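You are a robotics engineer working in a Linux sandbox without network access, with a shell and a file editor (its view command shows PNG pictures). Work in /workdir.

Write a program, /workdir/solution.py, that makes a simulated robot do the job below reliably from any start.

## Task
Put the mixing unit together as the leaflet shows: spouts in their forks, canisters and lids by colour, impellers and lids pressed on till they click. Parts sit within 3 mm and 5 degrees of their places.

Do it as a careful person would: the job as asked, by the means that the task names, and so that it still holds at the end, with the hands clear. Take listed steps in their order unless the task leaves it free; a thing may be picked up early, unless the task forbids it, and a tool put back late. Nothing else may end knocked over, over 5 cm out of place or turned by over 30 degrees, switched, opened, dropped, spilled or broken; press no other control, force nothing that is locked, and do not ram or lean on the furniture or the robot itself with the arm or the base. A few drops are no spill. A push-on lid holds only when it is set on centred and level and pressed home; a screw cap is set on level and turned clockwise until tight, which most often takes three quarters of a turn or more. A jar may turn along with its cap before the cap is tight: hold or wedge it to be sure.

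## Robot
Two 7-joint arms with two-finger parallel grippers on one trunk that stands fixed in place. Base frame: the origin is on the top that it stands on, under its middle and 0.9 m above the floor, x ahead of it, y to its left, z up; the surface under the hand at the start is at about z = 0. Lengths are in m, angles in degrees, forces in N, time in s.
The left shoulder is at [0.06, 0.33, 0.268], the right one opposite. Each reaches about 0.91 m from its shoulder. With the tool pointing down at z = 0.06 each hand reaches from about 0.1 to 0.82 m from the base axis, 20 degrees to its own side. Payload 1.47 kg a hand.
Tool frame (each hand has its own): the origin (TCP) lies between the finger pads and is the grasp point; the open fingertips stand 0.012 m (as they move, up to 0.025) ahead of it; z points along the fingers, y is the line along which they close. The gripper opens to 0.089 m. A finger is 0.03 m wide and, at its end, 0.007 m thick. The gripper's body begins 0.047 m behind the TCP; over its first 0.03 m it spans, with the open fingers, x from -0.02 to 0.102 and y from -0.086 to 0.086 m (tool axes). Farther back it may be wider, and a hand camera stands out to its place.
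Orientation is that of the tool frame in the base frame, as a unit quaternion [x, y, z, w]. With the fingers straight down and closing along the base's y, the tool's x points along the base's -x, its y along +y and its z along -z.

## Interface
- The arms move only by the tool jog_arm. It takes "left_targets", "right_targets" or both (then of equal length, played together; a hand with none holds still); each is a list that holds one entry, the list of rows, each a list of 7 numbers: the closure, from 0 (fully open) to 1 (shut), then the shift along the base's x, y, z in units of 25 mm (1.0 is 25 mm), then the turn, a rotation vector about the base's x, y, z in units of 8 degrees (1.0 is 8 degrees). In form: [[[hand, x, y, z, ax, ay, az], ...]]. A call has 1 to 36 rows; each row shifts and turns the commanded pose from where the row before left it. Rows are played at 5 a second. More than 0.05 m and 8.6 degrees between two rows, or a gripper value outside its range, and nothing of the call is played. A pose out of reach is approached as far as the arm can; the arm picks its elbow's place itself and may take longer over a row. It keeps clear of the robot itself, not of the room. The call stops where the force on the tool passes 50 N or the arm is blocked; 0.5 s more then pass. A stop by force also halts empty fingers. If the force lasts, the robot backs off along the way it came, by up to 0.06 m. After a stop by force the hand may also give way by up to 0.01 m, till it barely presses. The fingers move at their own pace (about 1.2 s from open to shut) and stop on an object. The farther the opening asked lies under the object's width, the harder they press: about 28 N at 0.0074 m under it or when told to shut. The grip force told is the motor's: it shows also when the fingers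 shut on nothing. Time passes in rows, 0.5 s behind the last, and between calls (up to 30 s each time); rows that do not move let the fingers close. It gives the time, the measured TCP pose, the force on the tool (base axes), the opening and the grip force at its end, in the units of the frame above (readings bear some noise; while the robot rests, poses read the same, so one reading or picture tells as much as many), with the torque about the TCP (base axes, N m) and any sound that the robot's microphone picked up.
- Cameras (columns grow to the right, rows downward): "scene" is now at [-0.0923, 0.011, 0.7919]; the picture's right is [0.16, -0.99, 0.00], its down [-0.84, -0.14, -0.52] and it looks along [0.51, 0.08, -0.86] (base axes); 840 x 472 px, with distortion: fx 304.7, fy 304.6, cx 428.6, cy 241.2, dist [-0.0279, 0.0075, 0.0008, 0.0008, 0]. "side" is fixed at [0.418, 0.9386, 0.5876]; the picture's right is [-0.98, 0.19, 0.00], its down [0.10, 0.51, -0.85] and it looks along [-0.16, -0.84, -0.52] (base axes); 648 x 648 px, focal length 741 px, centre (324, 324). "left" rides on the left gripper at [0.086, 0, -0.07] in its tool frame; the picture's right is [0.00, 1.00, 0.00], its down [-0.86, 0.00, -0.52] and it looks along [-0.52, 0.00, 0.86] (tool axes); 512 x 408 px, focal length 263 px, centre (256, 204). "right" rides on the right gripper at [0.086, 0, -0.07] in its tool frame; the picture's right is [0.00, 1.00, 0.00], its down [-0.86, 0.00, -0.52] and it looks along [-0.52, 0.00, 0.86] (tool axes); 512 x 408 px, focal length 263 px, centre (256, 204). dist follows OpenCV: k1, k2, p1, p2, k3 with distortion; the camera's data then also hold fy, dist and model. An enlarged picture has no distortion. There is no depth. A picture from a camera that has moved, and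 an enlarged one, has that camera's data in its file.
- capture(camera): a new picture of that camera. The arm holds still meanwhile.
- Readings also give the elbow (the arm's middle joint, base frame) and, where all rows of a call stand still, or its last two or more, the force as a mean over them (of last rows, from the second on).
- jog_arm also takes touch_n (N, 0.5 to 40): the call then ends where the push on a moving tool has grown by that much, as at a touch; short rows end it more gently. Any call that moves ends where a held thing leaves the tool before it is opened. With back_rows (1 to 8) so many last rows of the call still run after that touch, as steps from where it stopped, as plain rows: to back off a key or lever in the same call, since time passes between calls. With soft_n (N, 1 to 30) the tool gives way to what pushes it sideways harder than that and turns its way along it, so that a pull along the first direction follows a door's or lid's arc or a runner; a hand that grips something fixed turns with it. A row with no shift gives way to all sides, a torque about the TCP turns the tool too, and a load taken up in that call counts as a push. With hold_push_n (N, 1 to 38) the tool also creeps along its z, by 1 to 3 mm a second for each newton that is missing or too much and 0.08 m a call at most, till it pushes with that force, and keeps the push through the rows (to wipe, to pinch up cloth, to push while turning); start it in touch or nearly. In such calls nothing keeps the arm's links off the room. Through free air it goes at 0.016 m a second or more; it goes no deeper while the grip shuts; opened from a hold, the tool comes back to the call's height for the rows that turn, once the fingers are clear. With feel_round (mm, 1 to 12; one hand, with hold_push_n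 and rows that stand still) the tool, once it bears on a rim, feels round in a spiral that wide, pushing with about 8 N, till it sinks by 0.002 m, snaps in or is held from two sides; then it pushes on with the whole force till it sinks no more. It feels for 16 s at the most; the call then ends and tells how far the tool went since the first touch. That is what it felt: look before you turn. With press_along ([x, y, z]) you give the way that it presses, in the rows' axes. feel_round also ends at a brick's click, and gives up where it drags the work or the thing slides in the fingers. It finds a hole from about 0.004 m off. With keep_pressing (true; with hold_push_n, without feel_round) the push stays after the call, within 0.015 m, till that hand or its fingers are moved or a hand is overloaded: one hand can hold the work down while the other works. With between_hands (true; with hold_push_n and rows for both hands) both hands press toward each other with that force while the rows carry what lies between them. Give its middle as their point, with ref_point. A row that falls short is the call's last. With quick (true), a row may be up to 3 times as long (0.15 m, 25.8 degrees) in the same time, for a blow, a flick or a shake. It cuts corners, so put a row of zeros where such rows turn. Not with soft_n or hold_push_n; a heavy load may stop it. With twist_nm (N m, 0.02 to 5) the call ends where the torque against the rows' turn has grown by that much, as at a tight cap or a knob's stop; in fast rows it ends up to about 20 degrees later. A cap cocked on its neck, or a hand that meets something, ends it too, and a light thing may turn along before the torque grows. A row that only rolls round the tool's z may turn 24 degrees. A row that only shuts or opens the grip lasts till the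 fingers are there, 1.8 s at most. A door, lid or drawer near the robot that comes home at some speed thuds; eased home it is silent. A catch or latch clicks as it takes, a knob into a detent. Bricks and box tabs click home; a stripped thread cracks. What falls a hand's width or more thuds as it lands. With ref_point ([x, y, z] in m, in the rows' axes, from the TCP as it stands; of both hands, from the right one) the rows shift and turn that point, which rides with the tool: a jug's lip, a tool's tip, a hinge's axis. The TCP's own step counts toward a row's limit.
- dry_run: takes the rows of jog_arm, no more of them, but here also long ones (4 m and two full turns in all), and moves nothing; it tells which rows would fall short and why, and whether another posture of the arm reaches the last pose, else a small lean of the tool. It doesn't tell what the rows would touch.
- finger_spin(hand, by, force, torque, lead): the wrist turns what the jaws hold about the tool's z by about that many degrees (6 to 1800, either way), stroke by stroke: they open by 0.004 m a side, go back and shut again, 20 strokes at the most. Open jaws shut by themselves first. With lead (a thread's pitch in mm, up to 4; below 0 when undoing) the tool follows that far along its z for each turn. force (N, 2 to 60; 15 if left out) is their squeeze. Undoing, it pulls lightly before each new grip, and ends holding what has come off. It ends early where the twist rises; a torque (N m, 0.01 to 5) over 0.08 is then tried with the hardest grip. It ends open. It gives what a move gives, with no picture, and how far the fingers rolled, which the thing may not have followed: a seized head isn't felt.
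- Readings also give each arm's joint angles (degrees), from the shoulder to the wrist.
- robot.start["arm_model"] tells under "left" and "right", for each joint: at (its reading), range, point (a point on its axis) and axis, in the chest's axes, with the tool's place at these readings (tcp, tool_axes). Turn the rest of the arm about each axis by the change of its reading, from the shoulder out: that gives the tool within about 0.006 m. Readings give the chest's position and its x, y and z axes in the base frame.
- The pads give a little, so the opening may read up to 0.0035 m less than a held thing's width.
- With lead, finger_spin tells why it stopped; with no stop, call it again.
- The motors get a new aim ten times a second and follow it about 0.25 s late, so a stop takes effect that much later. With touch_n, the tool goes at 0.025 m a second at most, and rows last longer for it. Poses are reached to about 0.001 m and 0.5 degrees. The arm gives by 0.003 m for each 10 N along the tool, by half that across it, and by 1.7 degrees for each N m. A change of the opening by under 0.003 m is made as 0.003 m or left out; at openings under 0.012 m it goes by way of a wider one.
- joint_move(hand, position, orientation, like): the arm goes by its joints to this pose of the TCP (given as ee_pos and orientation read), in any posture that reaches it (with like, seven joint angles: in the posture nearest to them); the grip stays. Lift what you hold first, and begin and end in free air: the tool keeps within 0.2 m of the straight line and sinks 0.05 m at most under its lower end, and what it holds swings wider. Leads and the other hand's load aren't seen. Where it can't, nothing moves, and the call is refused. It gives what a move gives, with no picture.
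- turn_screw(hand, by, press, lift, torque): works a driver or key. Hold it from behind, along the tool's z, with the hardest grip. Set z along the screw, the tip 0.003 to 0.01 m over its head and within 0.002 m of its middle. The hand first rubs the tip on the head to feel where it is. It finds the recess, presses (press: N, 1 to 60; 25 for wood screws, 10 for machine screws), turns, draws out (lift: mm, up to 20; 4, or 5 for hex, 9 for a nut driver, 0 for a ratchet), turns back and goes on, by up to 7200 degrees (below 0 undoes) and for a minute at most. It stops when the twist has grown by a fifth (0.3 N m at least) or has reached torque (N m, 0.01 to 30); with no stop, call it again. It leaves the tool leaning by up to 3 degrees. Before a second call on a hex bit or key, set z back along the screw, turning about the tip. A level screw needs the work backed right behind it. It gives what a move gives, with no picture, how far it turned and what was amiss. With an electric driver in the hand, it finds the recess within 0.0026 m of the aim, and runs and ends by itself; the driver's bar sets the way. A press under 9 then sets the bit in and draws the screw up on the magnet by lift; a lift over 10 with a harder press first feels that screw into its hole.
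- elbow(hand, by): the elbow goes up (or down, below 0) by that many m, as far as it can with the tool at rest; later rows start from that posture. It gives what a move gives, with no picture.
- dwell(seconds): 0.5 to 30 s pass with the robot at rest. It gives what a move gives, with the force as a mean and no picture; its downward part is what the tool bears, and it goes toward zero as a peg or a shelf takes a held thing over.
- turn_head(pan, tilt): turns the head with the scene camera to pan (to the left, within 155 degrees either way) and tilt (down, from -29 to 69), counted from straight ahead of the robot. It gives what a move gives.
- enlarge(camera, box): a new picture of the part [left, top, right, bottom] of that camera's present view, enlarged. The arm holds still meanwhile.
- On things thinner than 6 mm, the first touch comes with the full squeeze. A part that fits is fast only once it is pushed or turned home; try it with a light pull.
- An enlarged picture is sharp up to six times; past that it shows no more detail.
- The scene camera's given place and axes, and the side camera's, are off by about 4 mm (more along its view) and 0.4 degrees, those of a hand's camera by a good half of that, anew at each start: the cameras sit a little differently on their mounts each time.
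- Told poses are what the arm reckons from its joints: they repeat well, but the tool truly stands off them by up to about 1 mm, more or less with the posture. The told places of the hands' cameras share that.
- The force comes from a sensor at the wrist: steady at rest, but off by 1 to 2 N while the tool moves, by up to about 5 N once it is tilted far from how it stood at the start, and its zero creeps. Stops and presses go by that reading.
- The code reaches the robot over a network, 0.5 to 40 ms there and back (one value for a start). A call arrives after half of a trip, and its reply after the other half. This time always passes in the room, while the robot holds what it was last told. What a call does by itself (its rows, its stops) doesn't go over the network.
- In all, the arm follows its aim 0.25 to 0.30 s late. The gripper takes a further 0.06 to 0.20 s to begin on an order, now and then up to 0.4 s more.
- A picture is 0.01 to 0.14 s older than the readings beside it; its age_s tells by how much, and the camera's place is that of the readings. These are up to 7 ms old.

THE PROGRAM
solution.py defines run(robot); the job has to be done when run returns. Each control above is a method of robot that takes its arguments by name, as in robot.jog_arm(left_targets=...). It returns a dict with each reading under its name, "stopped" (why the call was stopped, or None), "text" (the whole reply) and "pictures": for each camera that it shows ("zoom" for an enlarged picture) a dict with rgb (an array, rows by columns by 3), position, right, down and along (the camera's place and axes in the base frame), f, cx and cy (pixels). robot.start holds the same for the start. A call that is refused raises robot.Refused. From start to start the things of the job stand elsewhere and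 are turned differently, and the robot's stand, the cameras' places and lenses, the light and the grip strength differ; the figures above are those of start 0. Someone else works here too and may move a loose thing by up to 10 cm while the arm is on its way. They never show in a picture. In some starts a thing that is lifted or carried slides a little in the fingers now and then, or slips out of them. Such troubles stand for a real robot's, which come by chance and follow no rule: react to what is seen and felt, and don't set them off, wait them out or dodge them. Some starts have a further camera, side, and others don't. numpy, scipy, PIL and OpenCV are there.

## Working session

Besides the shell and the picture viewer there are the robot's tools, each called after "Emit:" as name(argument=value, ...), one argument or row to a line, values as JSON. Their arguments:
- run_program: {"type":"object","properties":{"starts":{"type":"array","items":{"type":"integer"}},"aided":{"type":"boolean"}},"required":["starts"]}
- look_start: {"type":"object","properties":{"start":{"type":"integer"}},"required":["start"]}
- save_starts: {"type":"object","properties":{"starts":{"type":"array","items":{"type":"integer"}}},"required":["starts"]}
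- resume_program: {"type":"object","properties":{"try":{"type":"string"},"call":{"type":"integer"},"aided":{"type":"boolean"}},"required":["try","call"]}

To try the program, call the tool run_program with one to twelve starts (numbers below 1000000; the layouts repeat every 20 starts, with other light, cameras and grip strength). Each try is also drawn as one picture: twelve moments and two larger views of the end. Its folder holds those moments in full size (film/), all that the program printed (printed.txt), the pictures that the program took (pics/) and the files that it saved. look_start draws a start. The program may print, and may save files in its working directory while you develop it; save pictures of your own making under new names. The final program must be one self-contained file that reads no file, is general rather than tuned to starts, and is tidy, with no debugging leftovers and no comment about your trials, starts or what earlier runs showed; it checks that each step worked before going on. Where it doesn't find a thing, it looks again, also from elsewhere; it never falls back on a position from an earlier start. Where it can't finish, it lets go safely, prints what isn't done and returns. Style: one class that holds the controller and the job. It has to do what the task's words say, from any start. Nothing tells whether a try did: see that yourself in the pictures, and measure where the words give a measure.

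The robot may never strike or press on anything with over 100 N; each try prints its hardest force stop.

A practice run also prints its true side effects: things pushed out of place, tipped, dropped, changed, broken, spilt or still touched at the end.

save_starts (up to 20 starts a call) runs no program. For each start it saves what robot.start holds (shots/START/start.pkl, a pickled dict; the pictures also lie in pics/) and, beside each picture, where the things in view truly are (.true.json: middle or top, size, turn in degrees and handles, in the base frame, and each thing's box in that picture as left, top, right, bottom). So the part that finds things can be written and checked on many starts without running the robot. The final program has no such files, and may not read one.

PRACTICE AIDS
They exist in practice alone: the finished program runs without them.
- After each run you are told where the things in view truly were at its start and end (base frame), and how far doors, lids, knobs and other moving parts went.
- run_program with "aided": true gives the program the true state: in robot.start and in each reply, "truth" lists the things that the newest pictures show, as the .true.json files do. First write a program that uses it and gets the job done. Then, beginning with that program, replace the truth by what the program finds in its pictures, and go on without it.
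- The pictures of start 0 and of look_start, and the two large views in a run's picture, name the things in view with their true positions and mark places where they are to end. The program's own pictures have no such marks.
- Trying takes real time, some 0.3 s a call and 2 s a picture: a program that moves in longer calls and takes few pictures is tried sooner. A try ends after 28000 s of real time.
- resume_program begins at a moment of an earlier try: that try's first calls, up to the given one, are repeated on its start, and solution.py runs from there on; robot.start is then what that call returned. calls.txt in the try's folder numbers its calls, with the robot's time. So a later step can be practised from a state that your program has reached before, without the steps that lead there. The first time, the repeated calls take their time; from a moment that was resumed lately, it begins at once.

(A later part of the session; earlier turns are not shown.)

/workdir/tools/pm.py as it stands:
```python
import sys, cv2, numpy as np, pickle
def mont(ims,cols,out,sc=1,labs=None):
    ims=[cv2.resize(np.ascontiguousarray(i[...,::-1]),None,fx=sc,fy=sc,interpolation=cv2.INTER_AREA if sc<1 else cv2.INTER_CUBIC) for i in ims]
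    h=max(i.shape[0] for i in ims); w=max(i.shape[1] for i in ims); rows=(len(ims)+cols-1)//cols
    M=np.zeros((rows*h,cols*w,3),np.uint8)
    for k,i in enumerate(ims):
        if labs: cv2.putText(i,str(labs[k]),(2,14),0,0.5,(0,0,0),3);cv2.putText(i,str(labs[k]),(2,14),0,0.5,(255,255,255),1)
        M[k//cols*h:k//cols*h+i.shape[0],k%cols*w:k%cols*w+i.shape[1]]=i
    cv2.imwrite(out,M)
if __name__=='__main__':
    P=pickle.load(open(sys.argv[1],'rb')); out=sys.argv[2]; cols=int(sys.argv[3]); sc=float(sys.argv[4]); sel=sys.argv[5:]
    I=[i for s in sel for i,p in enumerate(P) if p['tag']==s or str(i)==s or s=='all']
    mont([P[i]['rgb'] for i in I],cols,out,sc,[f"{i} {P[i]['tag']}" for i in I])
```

```bash
cd /workdir; cat src/c_vision.py
```

```text
# --------------------------------------------------------------------------------------- vision

COLOURS = {  # hue in degrees, saturation in per cent, value
    "red": ((-12, 9), (45, 100), (50, 255)),
    "brown": ((14, 23), (28, 62), (40, 200)),
    "tan": ((25, 35), (38, 56), (170, 255)),
    "yellow": ((39, 58), (52, 100), (90, 255)),
    "green": ((80, 150), (24, 100), (50, 255)),
    "blue": ((190, 230), (22, 100), (40, 255)),
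    "white": ((-60, 300), (0, 22), (125, 255)),
    "grey": ((-60, 300), (0, 20), (0, 255)),
    "black": ((-60, 300), (0, 17), (0, 100)),
}
NEUTRAL = np.array([1.04, 1, 0.96])  # how grey looks in the slightly warm light that these bands are for
CELL = 0.004


def make_view(picture, gains=np.ones(3)):
    """A picture, balanced by the gains, with the pose of its camera (x right, y down, z along the view)."""
    pose = shift(*picture["position"])
    pose[:3, :3] = np.column_stack([picture["right"], picture["down"], picture["along"]])
    rgb = np.minimum(picture["rgb"] * gains, 255 * gains.min()).astype(np.float32)
    return SimpleNamespace(rgb=cv2.GaussianBlur(rgb, (0, 0), 0.7), pose=pose, f=picture["f"],
                           centre=np.array([picture["cx"], picture["cy"]]) - 0.5,
                           size=np.array(rgb.shape[1::-1]), screens=[], layers={})


def project(view, points):
    local = apply(inverse(view.pose), points)
    return view.centre + view.f * local[..., :2] / np.maximum(local[..., 2:], 1e-4)


def sample(image, pixels):
    """Interpolated values of an image at a two-dimensional array of pixel positions."""
    return cv2.remap(image, pixels.astype(np.float32), None, cv2.INTER_LINEAR,
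                     borderMode=cv2.BORDER_REPLICATE)


def in_frame(view, points, margin=4):
    pixels = project(view, points)
    return np.all((pixels > margin) & (pixels < view.size - 1 - margin), axis=-1)


def unhidden(view, points, screens):
    """Which points are not behind any of the screens, things with a model and a pose."""
    seen = np.ones(len(points), bool)
    for screen in [*view.screens, *screens]:
        model, pose = screen.model, screen.pose
        local_eye = apply(inverse(pose), view.pose[:3, 3])
        corners = model.triangles - local_eye
        facing = np.einsum("ij,ij->i", unit(corners[:, 0]), model.normals) < -1e-3
        rays = apply(inverse(pose), points) - local_eye
        middle = corners.mean((0, 1))
        reach = np.linalg.norm(corners - middle, axis=2).max()
        near = np.flatnonzero(seen & (np.linalg.norm(np.cross(unit(rays), middle), axis=1) < reach))
        if len(near) and facing.any():
            rays = (rays[near] - 0.0005 * unit(rays[near])).astype(np.float32)
            a, b, c = rays @ np.linalg.inv(corners[facing]).astype(np.float32).transpose(2, 1, 0)
            seen[near] = ~np.any((a > 0) & (b > 0) & (c > 0) & (a + b + c > 1), axis=1)
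    return seen


def outline(view, model, pose, screens=(), count=400):
    """Points on the creases and silhouettes that the view should show.

    Each has its pixel, the normal there, the colour (if any) that begins on that side, and a weight
    that lets the short sides of a thing count nearly as much as the long ones."""
    eye = apply(inverse(pose), view.pose[:3, 3])
    facing = np.einsum("ij,ij->i", eye - model.triangles[:, 0], model.normals)[model.sides]
    shown = np.flatnonzero((facing.max(1) > 0) & (model.sharp | (facing.min(1) <= 0)))
    ends = apply(pose, model.ends[shown])
    rays = unit(ends - view.pose[:3, 3])
    run = np.r_[0, np.cumsum(view.f * np.linalg.norm(rays[:, 1] - rays[:, 0], axis=1))]
    place = np.interp(np.arange(0.5, run[-1], 1.5), run, np.arange(len(run)))
    edge = place.astype(int)
    along = ends[edge, 1] - ends[edge, 0]
    points = ends[edge, 0] + (place - edge)[:, None] * along
    keep = np.flatnonzero(in_frame(view, points))
    stride = max(1, len(keep) // count)
    keep = keep[::stride]
    keep = keep[unhidden(view, points[keep], [SimpleNamespace(model=model, pose=pose), *screens])]
    points, along, edge = points[keep], along[keep], shown[edge[keep]]
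    side = facing[edge].argmax(1)
    near, far = (model.colours[model.sides[edge, which]] for which in (side, 1 - side))
    pixels = project(view, points)
    normals = unit(project(view, points + 1e-4 * unit(along)) - pixels)[:, ::-1] * np.outer(1 - 2 * side, (1, -1))
    weights = 1 / (np.sum(normals @ normals.T > 0.8, axis=1) + 0.15 * len(points))
    return SimpleNamespace(points=points, pixels=pixels, normals=normals, weights=weights / weights.sum(),
                           colours=np.where((near != far) | (facing[edge].min(1) <= 0), near, ""),
                           length=stride * len(points))


def nearest_edges(view, edges, reach):
    """How far along each normal the picture has an edge, and how clear (0 to 1) that edge is.

    If the colour that is named for it begins somewhere near, other edges count for less."""
    window = np.ceil(max(reach, 0.005 / metres_per_pixel(view, edges.points.mean(0))))
    steps = np.arange(-window - 2, window + 3)
    lines = edges.pixels[:, None] + steps[:, None] * edges.normals[:, None]
    tangents = edges.normals[:, None, ::-1] * (1, -1)
    profile = np.mean([sample(view.rgb, lines + k * tangents) for k in (-1.5, 0, 1.5)], axis=0)
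    slope = np.linalg.norm(profile[:, 2:] - profile[:, :-2], axis=2)
    slope /= 0.04 * (profile[:, 1:-1].mean(2) + 60)
    before, here, after = slope[:, :-2], slope[:, 1:-1], slope[:, 2:]
    clarity = np.clip((here - 0.7) / 2, 0, 1) * (here >= before) * (here > after)
    match = colour_match(profile, edges.colours, True)
    border = 0.25 + match[:, 4:] * (1 - match[:, :-4])
    clarity *= border / np.max(border * (clarity > 0.2), axis=1, keepdims=True).clip(border)
    offsets = steps[2:-2] + np.clip((after - before) / (4 * here - 2 * before - 2 * after + 1e-6), -1, 1)
    clarity *= np.abs(offsets) < reach + 1
    best = np.argmax(clarity * np.sqrt(here) * np.exp(-1.5 * (offsets / reach) ** 2), axis=1)
    rows = np.arange(len(best))
    return offsets[rows, best], clarity[rows, best]


def surface(view, model, pose, screens=(), count=150):
    """Points on the painted faces that the view should show, with their colours."""
    sight = unit(apply(inverse(pose), view.pose[:3, 3]) - model.triangles.mean(1))
    share = model.areas * np.clip(np.sum(sight * model.normals, axis=1), 0, 1) ** 2 * (model.colours != "")
    random = np.random.default_rng(0)
    faces = random.choice(len(share), count, p=share / share.sum())
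    points = apply(pose, np.einsum("ij,ijk->ik", random.dirichlet([1] * 3, count), model.triangles[faces]))
    seen = in_frame(view, points)
    seen &= unhidden(view, points, [SimpleNamespace(model=model, pose=pose), *screens])
    return points[seen], model.colours[faces[seen]]


def white_balance(views, item, screens):
    """The gains for red, green and blue that make the item's black and white faces neutral."""
    greys = [[NEUTRAL]]
    for view in views:
        spots, colours = surface(view, item.model, item.pose, screens, 1000)
        rgb = sample(view.rgb, project(view, spots)[:, None])[:, 0]
        rgb = rgb[np.isin(colours, ["black", "white"]) & (rgb.min(1) > 12) & (rgb.max(1) < 0.95 * view.rgb.max())]
        greys.append(rgb / rgb.mean(1, keepdims=True))
    return NEUTRAL / np.median(np.concatenate(greys), axis=0)


def layers(view, scale):
    """The picture reduced by a whole factor: maps of edge direction, of each colour and of stripes."""
    if scale not in view.layers:
        width, height = view.size // scale
        rgb = cv2.resize(view.rgb[:height * scale, :width * scale], (width, height), interpolation=cv2.INTER_AREA)
        across, down = (cv2.Sobel(rgb, cv2.CV_32F, dx, 1 - dx) / 4 for dx in (1, 0))
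        doubled = np.sum((across + 1j * down) ** 2, axis=2)
        doubled /= np.abs(doubled) + (0.08 * (rgb.mean(2) + 60)) ** 2
        maps = view.layers[scale] = {"edge": np.dstack([doubled.real, doubled.imag]), **colour_maps(rgb)}
        ruled = np.linalg.norm(cv2.GaussianBlur(maps["edge"] * maps["grey"][..., None], (0, 0), 3), axis=2)
        maps["striped"] = np.clip(4 * ruled - 2, 0, 1)
    return view.layers[scale]


def colour_maps(rgb):
    """For each named colour, how well (0 to 1) each pixel matches it."""
    hue, saturation, value = cv2.split(cv2.cvtColor(rgb, cv2.COLOR_RGB2HSV))
    saturation = 100 * saturation * value / (value + 20)
    hue = wrap(hue - 120) + 120
    maps = {}
    for colour, bands in COLOURS.items():
        maps[colour] = 1
        for channel, (low, high), fade in zip((hue, saturation, value), bands, (6, 12, 40)):
            maps[colour] *= np.clip(1 + np.minimum(channel - low, high - channel) / fade, 0, 1)
    return maps


def colour_match(rgb, colours, in_shade):
    """How well (0 to 1) the pixels in each row match the colour that is named for it."""
    match = np.zeros(rgb.shape[:2])
    for gain in (1, 2) if in_shade else (1,):
        for colour, fitness in colour_maps(np.minimum(gain * rgb, 255)).items():
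            match = np.maximum(match, fitness * (colours == colour)[:, None])
    return match


def shaded(view, points):
    """Whether the points are so near that they lie in the hand's shade."""
    return np.linalg.norm(points.mean(0) - view.pose[:3, 3]) < 0.16


def metres_per_pixel(view, point):
    return max(apply(inverse(view.pose), point)[2], 0.03) / view.f


def likeness(view, item, pose, moves, grain, screens):
    """How well the item matches the picture, taken at a grain in metres, after each of the moves.

    A pose that shows more of the item counts for more."""
    edges = outline(view, item.model, pose, screens, 130)
    spots, colours = surface(view, item.model, pose, screens, 50)
    if len(edges.points) < 15 or len(spots) < 5:
        return np.zeros(len(moves))
    scale = max(1, round(grain / metres_per_pixel(view, spots.mean(0))))
    maps = layers(view, scale)

    def under(image, points):
        local = apply(inverse(view.pose), points).T[:, :, None], (moves @ view.pose[:3, :3]).T[:, None]
        x, y, z = np.add(*map(np.float32, local))
        pixels = [np.float32(view.f / scale) * side / z + np.float32((middle + 0.5) / scale - 0.5)
                  for side, middle in zip((x, y), view.centre)]
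        return cv2.remap(image, *pixels, cv2.INTER_NEAREST)

    expected = edges.weights * (edges.normals @ (1, -1j)) ** 2
    match = (np.complex64(expected) @ under(maps["edge"], edges.points).view(np.complex64)[..., 0]).real
    paint = sum(under(maps[colour], spots[colours == colour]).sum(0) for colour in set(colours)) / len(spots)
    return match * (1 - (0.3 if shaded(view, spots) else 0.9) * (1 - paint)) * edges.length ** 0.3


def slide(view, item, pose, radius, freedom, screens):
    """Shifts the item over a grid in its two freest directions. Returns the best match and the pose there."""
    ways = freedom[:3, :3].T
    ways = unit(ways[np.argsort(np.linalg.norm(np.cross(ways, (pose - view.pose)[:3, 3]), axis=1))[1:]])
    grain = max(radius / 20, 0.0005)
    steps = np.arange(-int(radius / grain), int(radius / grain) + 1) * grain
    moves = np.dstack(np.meshgrid(steps, steps)).reshape(-1, 2) @ ways
    match = likeness(view, item, pose, moves, grain, screens)
    return match.max(), shift(*moves[match.argmax()] * match.any()) @ pose


def leeway(millimetres, degrees, frame=np.eye(4)):
    """How far a pose may be off, along and about the axes of a frame: one column for each way."""
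    return np.kron(np.eye(2), frame[:3, :3]) * np.r_[np.divide(millimetres, 1000), np.radians(degrees)]


def middle_of(item, pose):
    return apply(pose, (0, 0, item.height / 2))


def nudged(item, pose, twist):
    """The pose after a twist, in base axes, about the item's middle."""
    middle = shift(*middle_of(item, pose))
    return middle @ from_twist(twist) @ inverse(middle) @ pose


def fit(views, item, poses_of, numbers, reaches, screens):
    """Adjusts numbers, each expected within about 1 of 0, till the item's edges lie on the pictures'.

    poses_of(numbers) gives the item's pose in each view; reaches are the search widths in mm."""
    numbers = np.array(numbers, float)
    unity = np.eye(len(numbers))
    for reach in reaches:
        stiffness, pull = unity.copy(), -numbers
        variants = zip(*[poses_of(numbers + 1e-3 * step) for step in unity])
        for view, pose, others in zip(views, poses_of(numbers), variants):
            edges = outline(view, item.model, pose, screens, 600)
            if len(edges.points) < 10:
                continue
            width = max(2.5, reach / 1000 / metres_per_pixel(view, edges.points.mean(0)))
            offsets, clarity = nearest_edges(view, edges, width)
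            moved = project(view, apply_each(others @ inverse(pose), edges.points)) - edges.pixels
            slopes = np.sum(moved * edges.normals, axis=2) / 1e-3
            weights = clarity / (1 + (offsets / width) ** 2) ** 2 / width ** 2 * min(1, 80 / len(offsets))
            stiffness += (slopes * weights) @ slopes.T
            pull += slopes @ (weights * offsets)
        numbers += np.linalg.solve(stiffness, pull)
    return numbers


def agreement(view, model, pose, screens, colour_share=0.45):
    """How much (0 to 1) of the model's edges and colours the picture bears out."""
    edges = outline(view, model, pose, screens)
    if len(edges.points) < 30:
        return 0.0
    tolerance = max(1.0, 0.0003 / metres_per_pixel(view, edges.points.mean(0)))
    offsets, clarity = nearest_edges(view, edges, 2.5 * tolerance)
    spots, colours = surface(view, model, pose, screens, 300)
    paint = 0.0
    if len(spots) > 7:
        paint = colour_match(sample(view.rgb, project(view, spots)[:, None]), colours, shaded(view, spots)).mean()
    return (1 - colour_share * (1 - paint)) * edges.weights @ (np.sqrt(clarity) * (np.abs(offsets) < tolerance))


def refine(view, item, pose, freedom, screens):
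    """The item's pose within a few mm of the given one, and how well it matches the picture."""
    numbers = fit([view], item, lambda n: [nudged(item, pose, freedom @ n)], np.zeros(6),
                  (3, 2.5, 2, 1.5, 1, 0.7, 0.5), screens)
    pose = nudged(item, pose, freedom @ numbers)
    return agreement(view, item.model, pose, screens), pose


def best(matches):
    return max(matches, key=lambda match: match[0], default=(0.0, None))


def register(view, item, guesses, radius, freedom, screens, tries=1):
    """The match and the pose of the item within a radius of one of the guesses."""
    swing = np.r_[0, 0, 0, max(freedom[3:, 3:].T, key=np.linalg.norm)]
    rough = [slide(view, item, guess, radius, freedom, screens) for guess in guesses]
    matches = []
    for _, pose in sorted(rough, key=lambda match: -match[0])[:tries]:
        if radius > 0.012:
            _, pose = best(slide(view, item, nudged(item, pose, share * swing), 0.01, freedom, screens)
                           for share in (0, -0.5, 0.5, -1, 1))
        matches.append(refine(view, item, pose, freedom, screens))
    return best(matches)


def by_spout(view, item, pose, screens):
    """The pose, turned so that the spout lies where the picture shows one, or else where it is hidden."""
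    def evidence(turned):
        shown = outline(view, item.spout.model, turned, screens).length * metres_per_pixel(view, pose[:3, 3])
        return max(slide(view, item.spout, turned, 0.001, np.eye(6), screens)[0], 1.1 * (shown < 0.03))

    return max((pose @ turn("z", angle) for angle in item.spout.turns), key=evidence)


def follow(view, item, radius, still, cases, screens):
    """The match and the pose of an item that may have stayed, within the freedom still, or have moved.

    Each case of moving has its freedom and its turns, and must match clearly better than those before."""
    match = refine(view, item, item.pose, still, screens)
    for freedom, turns in cases:
        if match[0] < 0.75:
            guesses = [nudged(item, item.pose, np.r_[0, 0, 0, np.radians(swing)]) for swing in turns]
            other = best([refine(view, item, item.pose, freedom, screens),
                          register(view, item, [item.pose, *guesses], radius, freedom, screens, 4)])
            if other[0] > match[0] + 0.1 + 4 * distance(match[1], other[1]):
                match = other
    return match


def from_above(view, colour, height):
    """A grid of points at a height over the bench, and how well each matches a colour in the view."""
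    xs, ys = np.meshgrid(np.arange(-0.1, 0.9, CELL), np.arange(-0.8, 0.9, CELL))
    points = np.dstack([xs, ys, np.full_like(xs, height)])
    return points, sample(layers(view, 2)[colour], (project(view, points) - 0.5) / 2) * in_frame(view, points)


def find_trays(view, screens):
    """The yellow trays in the view, each with its pose, its area and a solid for the room over it."""
    points, yellow = from_above(view, "yellow", 0.008)
    mask = ((yellow > 0.5) & (clearance(points, screens) > 0.01)).astype(np.uint8)
    for operation, size in ((cv2.MORPH_OPEN, 2), (cv2.MORPH_CLOSE, 9)):
        mask = cv2.morphologyEx(mask, operation, np.ones((size, size), np.uint8))
    trays = []
    for contour in cv2.findContours(mask, cv2.RETR_EXTERNAL, cv2.CHAIN_APPROX_SIMPLE)[0]:
        if cv2.contourArea(contour) * CELL ** 2 > 0.012:
            middle, size, angle = cv2.minAreaRect(contour)
            trays.append(SimpleNamespace(
                pose=shift(*points[0, 0, :2] + CELL * np.array(middle)) @ turn("z", angle), area=np.prod(size),
                solids=[solid(*500 * CELL * np.array(size), -500, 500)]))
    return trays


def seeds(view, item, height, screens):
    """Places at a height with a patch of the item's colour and size; those on a tray come first."""
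    points, patch = from_above(view, item.colour, height)
    inner, outer = (cv2.GaussianBlur(patch, (0, 0), k * item.patch / CELL) for k in (1, 2.5))
    tray = cv2.GaussianBlur(from_above(view, "yellow", height)[1], (0, 0), 0.03 / CELL)
    score = (inner - 0.9 * outer) * (1 + 6 * tray) * in_frame(view, points)
    peaks = (score > 0.06) & (score == cv2.dilate(score, np.ones((9, 9), np.uint8)))
    points = points[peaks][np.argsort(-score[peaks])]
    return points[unhidden(view, points, screens) & (clearance(points, screens) > 0.004)]


def discover(view, item, screens, stance, place, radius):
    """The best match of the item within a radius of a place; stance is how it stands, but for place and heading."""
    spot = apply(stance, item.spot)
    period = item.repeat if tilt(stance) < 1 else 360
    turns = np.arange(0, period or 1, min(12, np.degrees(0.012 / item.radius)))
    freedom = leeway((10, 10, 0), (0, 0, 5 * bool(period)))
    matches = []
    found = seeds(view, item, spot[2], screens)
    for seed in found[np.linalg.norm((found - place)[:, :2], axis=1) < radius][:8]:
        guesses = [shift(*seed) @ turn("z", angle) @ shift(*-spot) @ stance for angle in turns]
        score, pose = register(view, item, guesses, max(0.025, 0.6 * item.radius), freedom, screens)
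        if item.spout and score > 0.3:
            score, pose = refine(view, item, by_spout(view, item, pose, screens), freedom, screens)
        if in_frame(view, apply(pose, item.corners)).mean() > 0.7 and clearance(apply(pose, item.spot), screens) > 0:
            matches.append((agreement(view, item.detail, pose, screens, 0.9), pose))
        if best(matches)[0] > item.sure + 0.2:
            break
    return best(matches)


def clumps(views, item, screens, place):
    """Points in the free space about a place at which the views all show the item's colours, the likeliest first.

    Colour that a known thing accounts for counts little."""
    steps = np.arange(-0.22, 0.221, CELL)
    points = np.stack(np.meshgrid(place[0] + steps, place[1] + steps, np.arange(0.006, 0.28, CELL)), -1)
    room = clearance(points, screens)
    votes = (room > 0.003) & (np.minimum(room, points[..., 2]) < 2 * item.radius)
    for view in views:
        patch = np.max([layers(view, 2)[colour] for colour in item.colours], axis=0)
        fresh = np.pad(np.ones_like(patch[2:, 2:]), 1)
        for screen in [*view.screens, *screens]:
            triangles = screen.model.triangles[np.isin(screen.model.colours, ["", *item.colours])]
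            for corners in project(view, apply(screen.pose, triangles)) / 2:
                if np.abs(corners).max() < 2000:
                    cv2.fillConvexPoly(fresh, corners.astype(int), 0.4)
        pixels = (project(view, points.reshape(len(steps), -1, 3)) - 0.5) / 2
        votes = votes * (0.15 + sample(patch * fresh, pixels).reshape(room.shape))
    votes = gaussian_filter(votes, 0.3 * item.radius / CELL, mode="constant") * (room > 0.003)
    votes *= (votes > 2 * 0.15 ** len(views)) * np.exp(-np.linalg.norm((points - place)[..., :2], axis=-1) / 0.12)
    found = []
    while len(found) < 10 and votes.any():
        found.append(points[np.unravel_index(votes.argmax(), votes.shape)])
        votes[np.linalg.norm(points - found[-1], axis=-1) < 0.9 * item.radius] = 0
    return found


def weigh(views, item, pose, screens):
    """Fits the item freely to all the views. Returns the evidence for it there, its match and its pose.

    There is no evidence for a pose in mid-air, inside something else, or where its twin is known to be."""
    freedom = leeway((5, 5, 5), (5, 5, 5))
    for reaches in ((4, 3, 2.5, 2), (2, 1.5, 1, 0.7, 0.5)):
        numbers = fit(views, item, lambda n: [nudged(item, pose, freedom @ n)] * len(views),
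                      np.zeros(6), reaches, screens)
        pose = nudged(item, pose, freedom @ numbers)
    lengths = np.array([outline(view, item.detail, pose, screens).length + 1 for view in views])
    score = np.average([agreement(view, item.detail, pose, screens, 0.7) for view in views], weights=lengths)
    corners = apply(pose, item.corners)
    room = min(clearance(corners, screens).min() + 0.012, corners[:, 2].min())
    rests = np.interp(room, (-0.007, -0.0005, 0.02, 0.06), (0, 1, 1, 0))
    known = any(np.linalg.norm(middle_of(twin, twin.pose) - middle_of(item, pose)) < 0.009
                for twin in screens if twin.kind == item.kind)
    return (score - 0.3) * lengths.sum() ** 0.8 * rests * (not known), score, pose


def tumble(views, item, screens, middle):
    """Like weigh, for an item that lies anyhow about a point: tries many poses and varies the best ones."""
    random = np.random.default_rng(0)
    lattice = np.array([*itertools.product(range(-4, 5), repeat=3)])

    def settle(pose, grain):
        match = sum(likeness(view, item, pose, grain * lattice, grain, ()) for view in views)
        return match.max(), shift(*grain * lattice[match.argmax()]) @ pose

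    poses = []
    for _ in range(400 if item.repeat else 100):
        stance = turn("x", random.choice([0, 90, 180])) @ turn("z", 90 * random.integers(4))
        slope = from_twist(np.r_[0, 0, 0, random.normal(0, random.choice([0, 0.4]), 3)])
        poses.append(shift(*middle) @ turn("z", random.uniform(0, 360)) @ slope @ stance @ shift(z=-item.height / 2))
    for share, count in ((0.11, 24), (0.07, 16), (0.045, 10), (0.03, 4)):
        ranked = sorted((settle(pose, share * item.radius) for pose in poses), key=lambda match: -match[0])[:count]
        poses = [nudged(item, pose, np.r_[0, 0, 0, random.normal(0, spread * share, 3)])
                 for _, pose in ranked for spread in (0, 1, 1, 1.5, 1.5, 2)]
    pose = best(weigh(views, item, pose, screens) for _, pose in ranked)[2]
    waist = at(z=item.waist)
    poses = [pose, pose @ waist @ turn("x", 180) @ inverse(waist)]
    if item.spout:
        poses += [by_spout(view, item, pose, screens) for pose in poses for view in views]
    return best(weigh(views, item, pose, screens) for pose in poses)


def camera_error(views, item, seen, screens):
    """Reconciles the poses at which one camera saw a thing on the bench in several views.

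    Returns the worst view's match, the camera's offset from its told pose, and the thing's pose."""
    mount, stand = leeway((3, 3, 3), (0.3, 0.3, 0.3)), leeway((10, 10, 0), (0, 0, 1))

    def poses_of(numbers):
        pose = nudged(item, seen[-1], stand @ numbers[6:])
        return [view.pose @ inverse(view.pose @ from_twist(mount @ numbers[:6])) @ pose for view in views]

    def residuals(numbers):
        corners = item.corners[::20]
        errors = [project(view, apply(a, corners)) - project(view, apply(b, corners))
                  for view, a, b in zip(views, poses_of(numbers), seen)]
        return np.r_[np.ravel(errors) / 3, numbers]

    numbers = least_squares(residuals, np.zeros(12)).x
    numbers = fit(views, item, poses_of, numbers, (4, 4, 3, 3, 2.5, 2.5, 2, 2, 1.5, 1.5, 1, 1, 1, 1), screens)
    score = min(agreement(view, item.model, pose, screens) for view, pose in zip(views, poses_of(numbers)))
    return score, from_twist(mount @ numbers[:6]), nudged(item, seen[-1], stand @ numbers[6:])
```

```bash
cd /workdir; cat tools/devhook.py; cat tools/lib.py; cat runs/036_start100/printed.txt | head -30; grep -n -E "disc|stocktake|scan|gains|balance" runs/036_start100/log.txt | cut -c1-220 | head -60
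```

```text
# ---- DEV HOOKS
import pickle, time, traceback
_LOG=open('log.txt','w'); _PICS=[]; _A=[None]
def _log(*a): print(*a,file=_LOG,flush=True)
def _f(T): 
    t=to_twist(T); return '['+' '.join(f'{v:.1f}' for v in np.r_[t[:3]*1000,np.degrees(t[3:])])+']'
def _p(T): return f'({T[0,3]*1000:.1f},{T[1,3]*1000:.1f},{T[2,3]*1000:.1f} h{heading(T):.1f} t{min(tilt(T),180-tilt(T)):.1f})'
class _Robot:
    def __init__(s,r):
        s._r=r; s.start=dict(r.start); s.Refused=r.Refused; s.n=0
        if 'scene' not in s.start['pictures']: s.start['pictures']={c:r.capture(camera=c)['pictures'][c] for c in ('scene','left','right')}
    def __getattr__(s,name):
        def call(**k):
            s.n+=1
            try: r=getattr(s._r,name)(**k)
            except Exception as e: _log(f'  #{s.n}',name,'REFUSED',e); raise
            A=_A[0]; h=A.hand; s.truth=r.get('truth')
            known=('ee_pos','orientation','wrist_','finger_','joint angles','elbow','chest','head pan','pictures','text','time','stopped','truth','joints allow','taken','mean force')
            ex={a:b for a,b in r.items() if not any(w in a for w in known)}
            o={a:(len(b[0]) if 'targets' in a else b) for a,b in k.items()}
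            if 'time' in r and h: _log(f'  #{s.n} t{r["time"]}',name,*[f'{a}={b}' for a,b in o.items()],np.round(np.array(r[h+'_ee_pos'])*1000,1).tolist(),'F',r[h+'_wrist_force'],'g',r[h+'_finger_gap'],'J',np.round(r[h+'_joint angles']).astype(int).tolist(),(r['stopped'] or '').replace('the force on the tool changed by as much as was asked','TOUCH')[:150].split('; the commanded')[0],ex or '')
            elif name=='dry_run' and any('short' in a for a in ex): _log(f'  #{s.n} dry',str(ex)[:260])
            return r
        return call
_follow,_discover=follow,discover
_depth=[0]
def follow(view,item,*a):
    r=_follow(view,item,*a)
    _log(f'    reg {item.name} {r[0]:.2f} d',_f(inverse(item.pose)@r[1])); _PICS[view.k]['fits'].append((item.name,r[0],r[1]))
    return r
def discover(view,item,*a,**k):
    _depth[0]+=1; t=time.process_time(); r=_discover(view,item,*a,**k); _depth[0]-=1
    if r[0]>0.25: _log(f'    disc {item.name} {r[0]:.2f}',_p(r[1]),f'{time.process_time()-t:.1f}s'); _PICS[view.k]['fits'].append((item.name,r[0],r[1]))
    return r
_tumble=tumble
def tumble(views,item,screens,middle):
    t=time.process_time(); r=_tumble(views,item,screens,middle)
    _log(f'    tumble {item.name} seed',(middle*1000).round().tolist(),f'ev {r[0]:.0f} {r[1]:.2f}',_p(r[2]),f'T{tilt(r[2]):.0f} {time.process_time()-t:.1f}s')
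    for v in views: _PICS[v.k]['fits'].append((item.name,r[1],r[2]))
    return r
class _Dev(Assembler):
    def look(s,camera=None,*a,**k):
        v=super().look(camera,*a,**k); v.k=len(_PICS); cam=camera or s.hand
        _PICS.append(dict(n=s.robot.n,gains=s.gains[cam].copy(),cam=cam,pose=v.pose,f=v.f,centre=v.centre,tool=s.tool(),gap=s.gap(),things={i.name:i.pose for i in s.others()},fits=[],held=s.held.name if s.held else None,step=s._step,truth=s.robot.truth))
        _log(f'  #{s.robot.n} pic {v.k} {cam} f{v.f:.0f}'); return v
def _wrap(name):
    def f(s,*a,**k):
        lab=name+' '+' '.join(x.name for x in a if hasattr(x,'name')); _log(lab.upper() if name=='mount' else ' '+lab,s.hand); s._step=lab
        try: r=getattr(Assembler,name)(s,*a,**k)
        except RuntimeError as e:
            if not hasattr(e,'logged'): _log(' !!',e); e.logged=1
            raise
        if name=='approach': _log('    pick',s.hand,_p(r),'polar',np.round(polar(s.hand,r),2))
        if name=='take': _log('    lean',round(180-tilt(s.hold)))
        if name=='examine':
            for t in s.robot.truth or []:
                if a[0].kind in t['name'].split()[-1] and np.linalg.norm(np.array(t['centre'])-a[1])<0.06: _log('    TRUE',t['centre'],'yaw',t.get('yaw'),'tilt',t.get('tilt'),'mine',None if a[0].pose is None else middle_of(a[0],a[0].pose).round(4).tolist())
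        if name=='calibrate': _log('    corr',_f(s.correction[s.hand]),'chassis',_p(s.chassis.pose),{c:g.round(2).tolist() for c,g in s.gains.items()})
        if name=='insert': _log('    height',round(s.height_over(a[1])*1000,2))
        return r
    setattr(_Dev,name,f)
for _n in 'stocktake overview calibrate scan approach take bring insert let_go mount press recover set_down hunt examine inspect shove'.split():
    if hasattr(Assembler,_n): _wrap(_n)
def run(robot):
    t=time.time(); _A[0]=A=_Dev(_Robot(robot)); A._step=''
    try: A.run()
    except Exception: _log(traceback.format_exc()); print('CRASH')
    finally:
        pickle.dump(_PICS,open('pics.pkl','wb')); _log('END mounted',sum(p.mounted for p in A.parts),'sim',A.state['time'],'real',round(time.time()-t),'cpu',round(time.process_time()))
import pickle,sys,glob,json,time,os
sys.path.insert(0,'/workdir/tools')
for _f in sorted(glob.glob('/workdir/src/[a-y]_*.py')): exec(compile(open(_f).read(),_f,'exec'))
from pm import mont
np.set_printoptions(suppress=True,precision=2,linewidth=160)
def toolpose(st,h):
    T=shift(*st[h+'_ee_pos']); T[:3,:3]=Rotation.from_quat(st[h+'_orientation']).as_matrix(); return T
def overlay(view,items,sc=1,count=600):
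    im=cv2.resize(np.clip(view.rgb,0,255).astype(np.uint8),None,fx=sc,fy=sc,interpolation=cv2.INTER_CUBIC)
    for k,(m,T) in enumerate(items):
        p=outline(view,m,T,[SimpleNamespace(model=it[0],pose=it[1]) for j,it in enumerate(items) if j!=k],count).points
        for u in (project(view,p)+0.5)*sc-0.5: 
            x,y=int(round(u[0])),int(round(u[1])); im[y,x]=(255,0,255)
            if sc>1.2: im[y:y+2,x:x+2]=(255,0,255)
    return im
KIND={'mixer chassis':lambda:make_chassis(),'mixer drip pan':make_pan,'blue whipper chamber':make_chamber,'white mixer funnel':make_funnel,'black steam cover':make_cover,
 'green tea canister':lambda:make_canister('green'),'brown coffee canister':lambda:make_canister('brown'),'red impeller':make_impeller,'green canister lid':lambda:make_lid('green'),'brown canister lid':lambda:make_lid('brown')}
_M={}
import copy
def true_items(truth):
    out=[]
    for t in truth:
        if t['name'] not in KIND: continue
        if t['name'] not in _M: _M[t['name']]=KIND[t['name']]()
        it=copy.copy(_M[t['name']]); it.name=t['name']
        back={'chamber':0.0205,'canister':0.0245}.get(it.kind,0)
        it.pose=shift(t['centre'][0],t['centre'][1],t['foot_top_z'][0])@turn('z',t['yaw']-90)@shift(-back)
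        out.append(it)
    return out
def load(run):
    P=pickle.load(open(f'/workdir/runs/{run}/pics.pkl','rb'))
    return P
def alltruth(P,upto=None):
    T={}
    for p in P[:upto]:
        for t in p.get('truth',[]): T[t['name'],tuple(t['centre'])]=t
    return list(T.values())
def hview(p,corr=np.eye(4)):
    v=make_view(p); v.pose=v.pose@corr
    if p['cam'] in HANDS: v.screens=[SimpleNamespace(model=finger_screen(p['st'][p['cam']+'_finger_gap']),pose=toolpose(p['st'],p['cam']))]
    return v
_C=make_chassis(); THINGS={t.name:t for t in [make_robot_base(),_C,make_leaflet(),*make_parts(_C)]}
def rundir(r): return sorted(glob.glob(f'/workdir/runs/*_start{r}'))[-1] if str(r).isdigit() else f'/workdir/runs/{r}'
def runview(r,k):
    d=rundir(r); m=pickle.load(open(d+'/pics.pkl','rb'))[k]
    rgb=cv2.imread(sorted(glob.glob(d+'/pics/*_zoom.png'))[k])[...,::-1].astype(np.float32)
    g=m.get('gains',np.ones(3)); rgb=np.minimum(rgb*g,255*g.min()).astype(np.float32)
    v=SimpleNamespace(rgb=cv2.GaussianBlur(rgb,(0,0),0.7),pose=m['pose'],f=m['f'],centre=m['centre'],size=np.array(rgb.shape[1::-1]),layers={},screens=[],dim=m.get('dim',0))
    if m['cam'] in HANDS: v.screens=[SimpleNamespace(model=finger_screen(m['gap']),pose=m['tool'])]
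    T={}
    for n,p in m['things'].items(): T[n]=copy.copy(THINGS[n]); T[n].pose=p
    return v,T,m
def tw(T): t=to_twist(T); return np.r_[t[:3]*1000,np.degrees(t[3:])]
def layout(i):
    T={}
    for f in glob.glob(f'/workdir/shots/{i}/pics/*.true.json'):
        for t in json.load(open(f))['things']: T[(t['name'],tuple(t['centre']))]=t
    return true_items(T.values())
coffee funnel: it is not to be seen
coffee funnel: it is not where it was
coffee funnel: it is not to be seen
coffee funnel: it is not to be seen
6:    disc leaflet 0.63 (566.7,-179.4,-0.0 h-179.3 t0.0) 4.1s
7:    disc chassis 0.71 (230.6,112.5,0.0 h10.9 t0.0) 1.2s
33: stocktake  right
34: scan  right
37:    disc tea chamber 0.69 (225.1,-79.5,4.0 h179.9 t0.0) 0.7s
38:    disc coffee chamber 0.59 (225.4,-164.4,4.0 h-179.6 t0.0) 0.7s
39:    disc tea funnel 0.50 (293.2,-161.6,4.0 h0.0 t0.0) 0.7s
40:    disc coffee funnel 0.50 (293.2,-161.6,4.0 h0.0 t0.0) 0.7s
41:    disc tea impeller 0.71 (212.7,-253.7,4.0 h0.0 t0.0) 0.1s
42:    disc coffee impeller 0.77 (265.4,-246.0,4.0 h0.0 t0.0) 0.1s
43: scan  right
47:    disc tea canister 0.71 (280.0,369.8,4.0 h-7.8 t0.0) 0.5s
48:    disc coffee canister 0.69 (353.9,292.7,4.0 h-179.9 t0.0) 0.9s
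49:    disc tea funnel 0.42 (102.4,308.9,4.0 h0.0 t0.0) 0.7s
50:    disc coffee funnel 0.42 (102.4,308.9,4.0 h0.0 t0.0) 0.7s
51:    disc pan 0.65 (194.1,359.8,4.0 h-0.1 t0.0) 1.7s
52:    disc coffee lid 0.80 (316.4,456.5,4.0 h167.5 t0.0) 0.2s
53: scan  left
56: scan  left
60:    disc tea funnel 0.43 (293.2,-74.7,4.0 h0.0 t0.0) 0.8s
61:    disc coffee funnel 0.43 (293.2,-74.7,4.0 h0.0 t0.0) 0.8s
62:    disc tea lid 0.85 (359.3,-249.5,4.0 h-0.1 t0.0) 0.2s
63: scan  right
66:    disc tea funnel 0.45 (293.8,-75.1,4.0 h0.0 t0.0) 0.8s
67:    disc coffee funnel 0.45 (293.8,-75.1,4.0 h0.0 t0.0) 0.8s
68: scan  right
72:    disc tea funnel 0.30 (101.7,355.5,4.0 h0.0 t0.0) 0.8s
73:    disc coffee funnel 0.30 (101.7,355.5,4.0 h0.0 t0.0) 0.8s
612: stocktake  right
613: scan  right
617: scan  right
620:    disc tea lid 0.81 (360.2,-249.5,4.0 h-0.6 t0.0) 0.3s
710: stocktake  right
711: scan  right
715: scan  right
951: stocktake  left
952: scan  left
959: scan  left
962:    disc coffee lid 0.60 (316.0,456.0,4.0 h168.0 t0.0) 0.5s
1215: stocktake  left
1216: scan  left
1223: scan  left
1226:    disc coffee lid 0.59 (316.4,455.7,4.0 h167.6 t0.0) 0.5s
```

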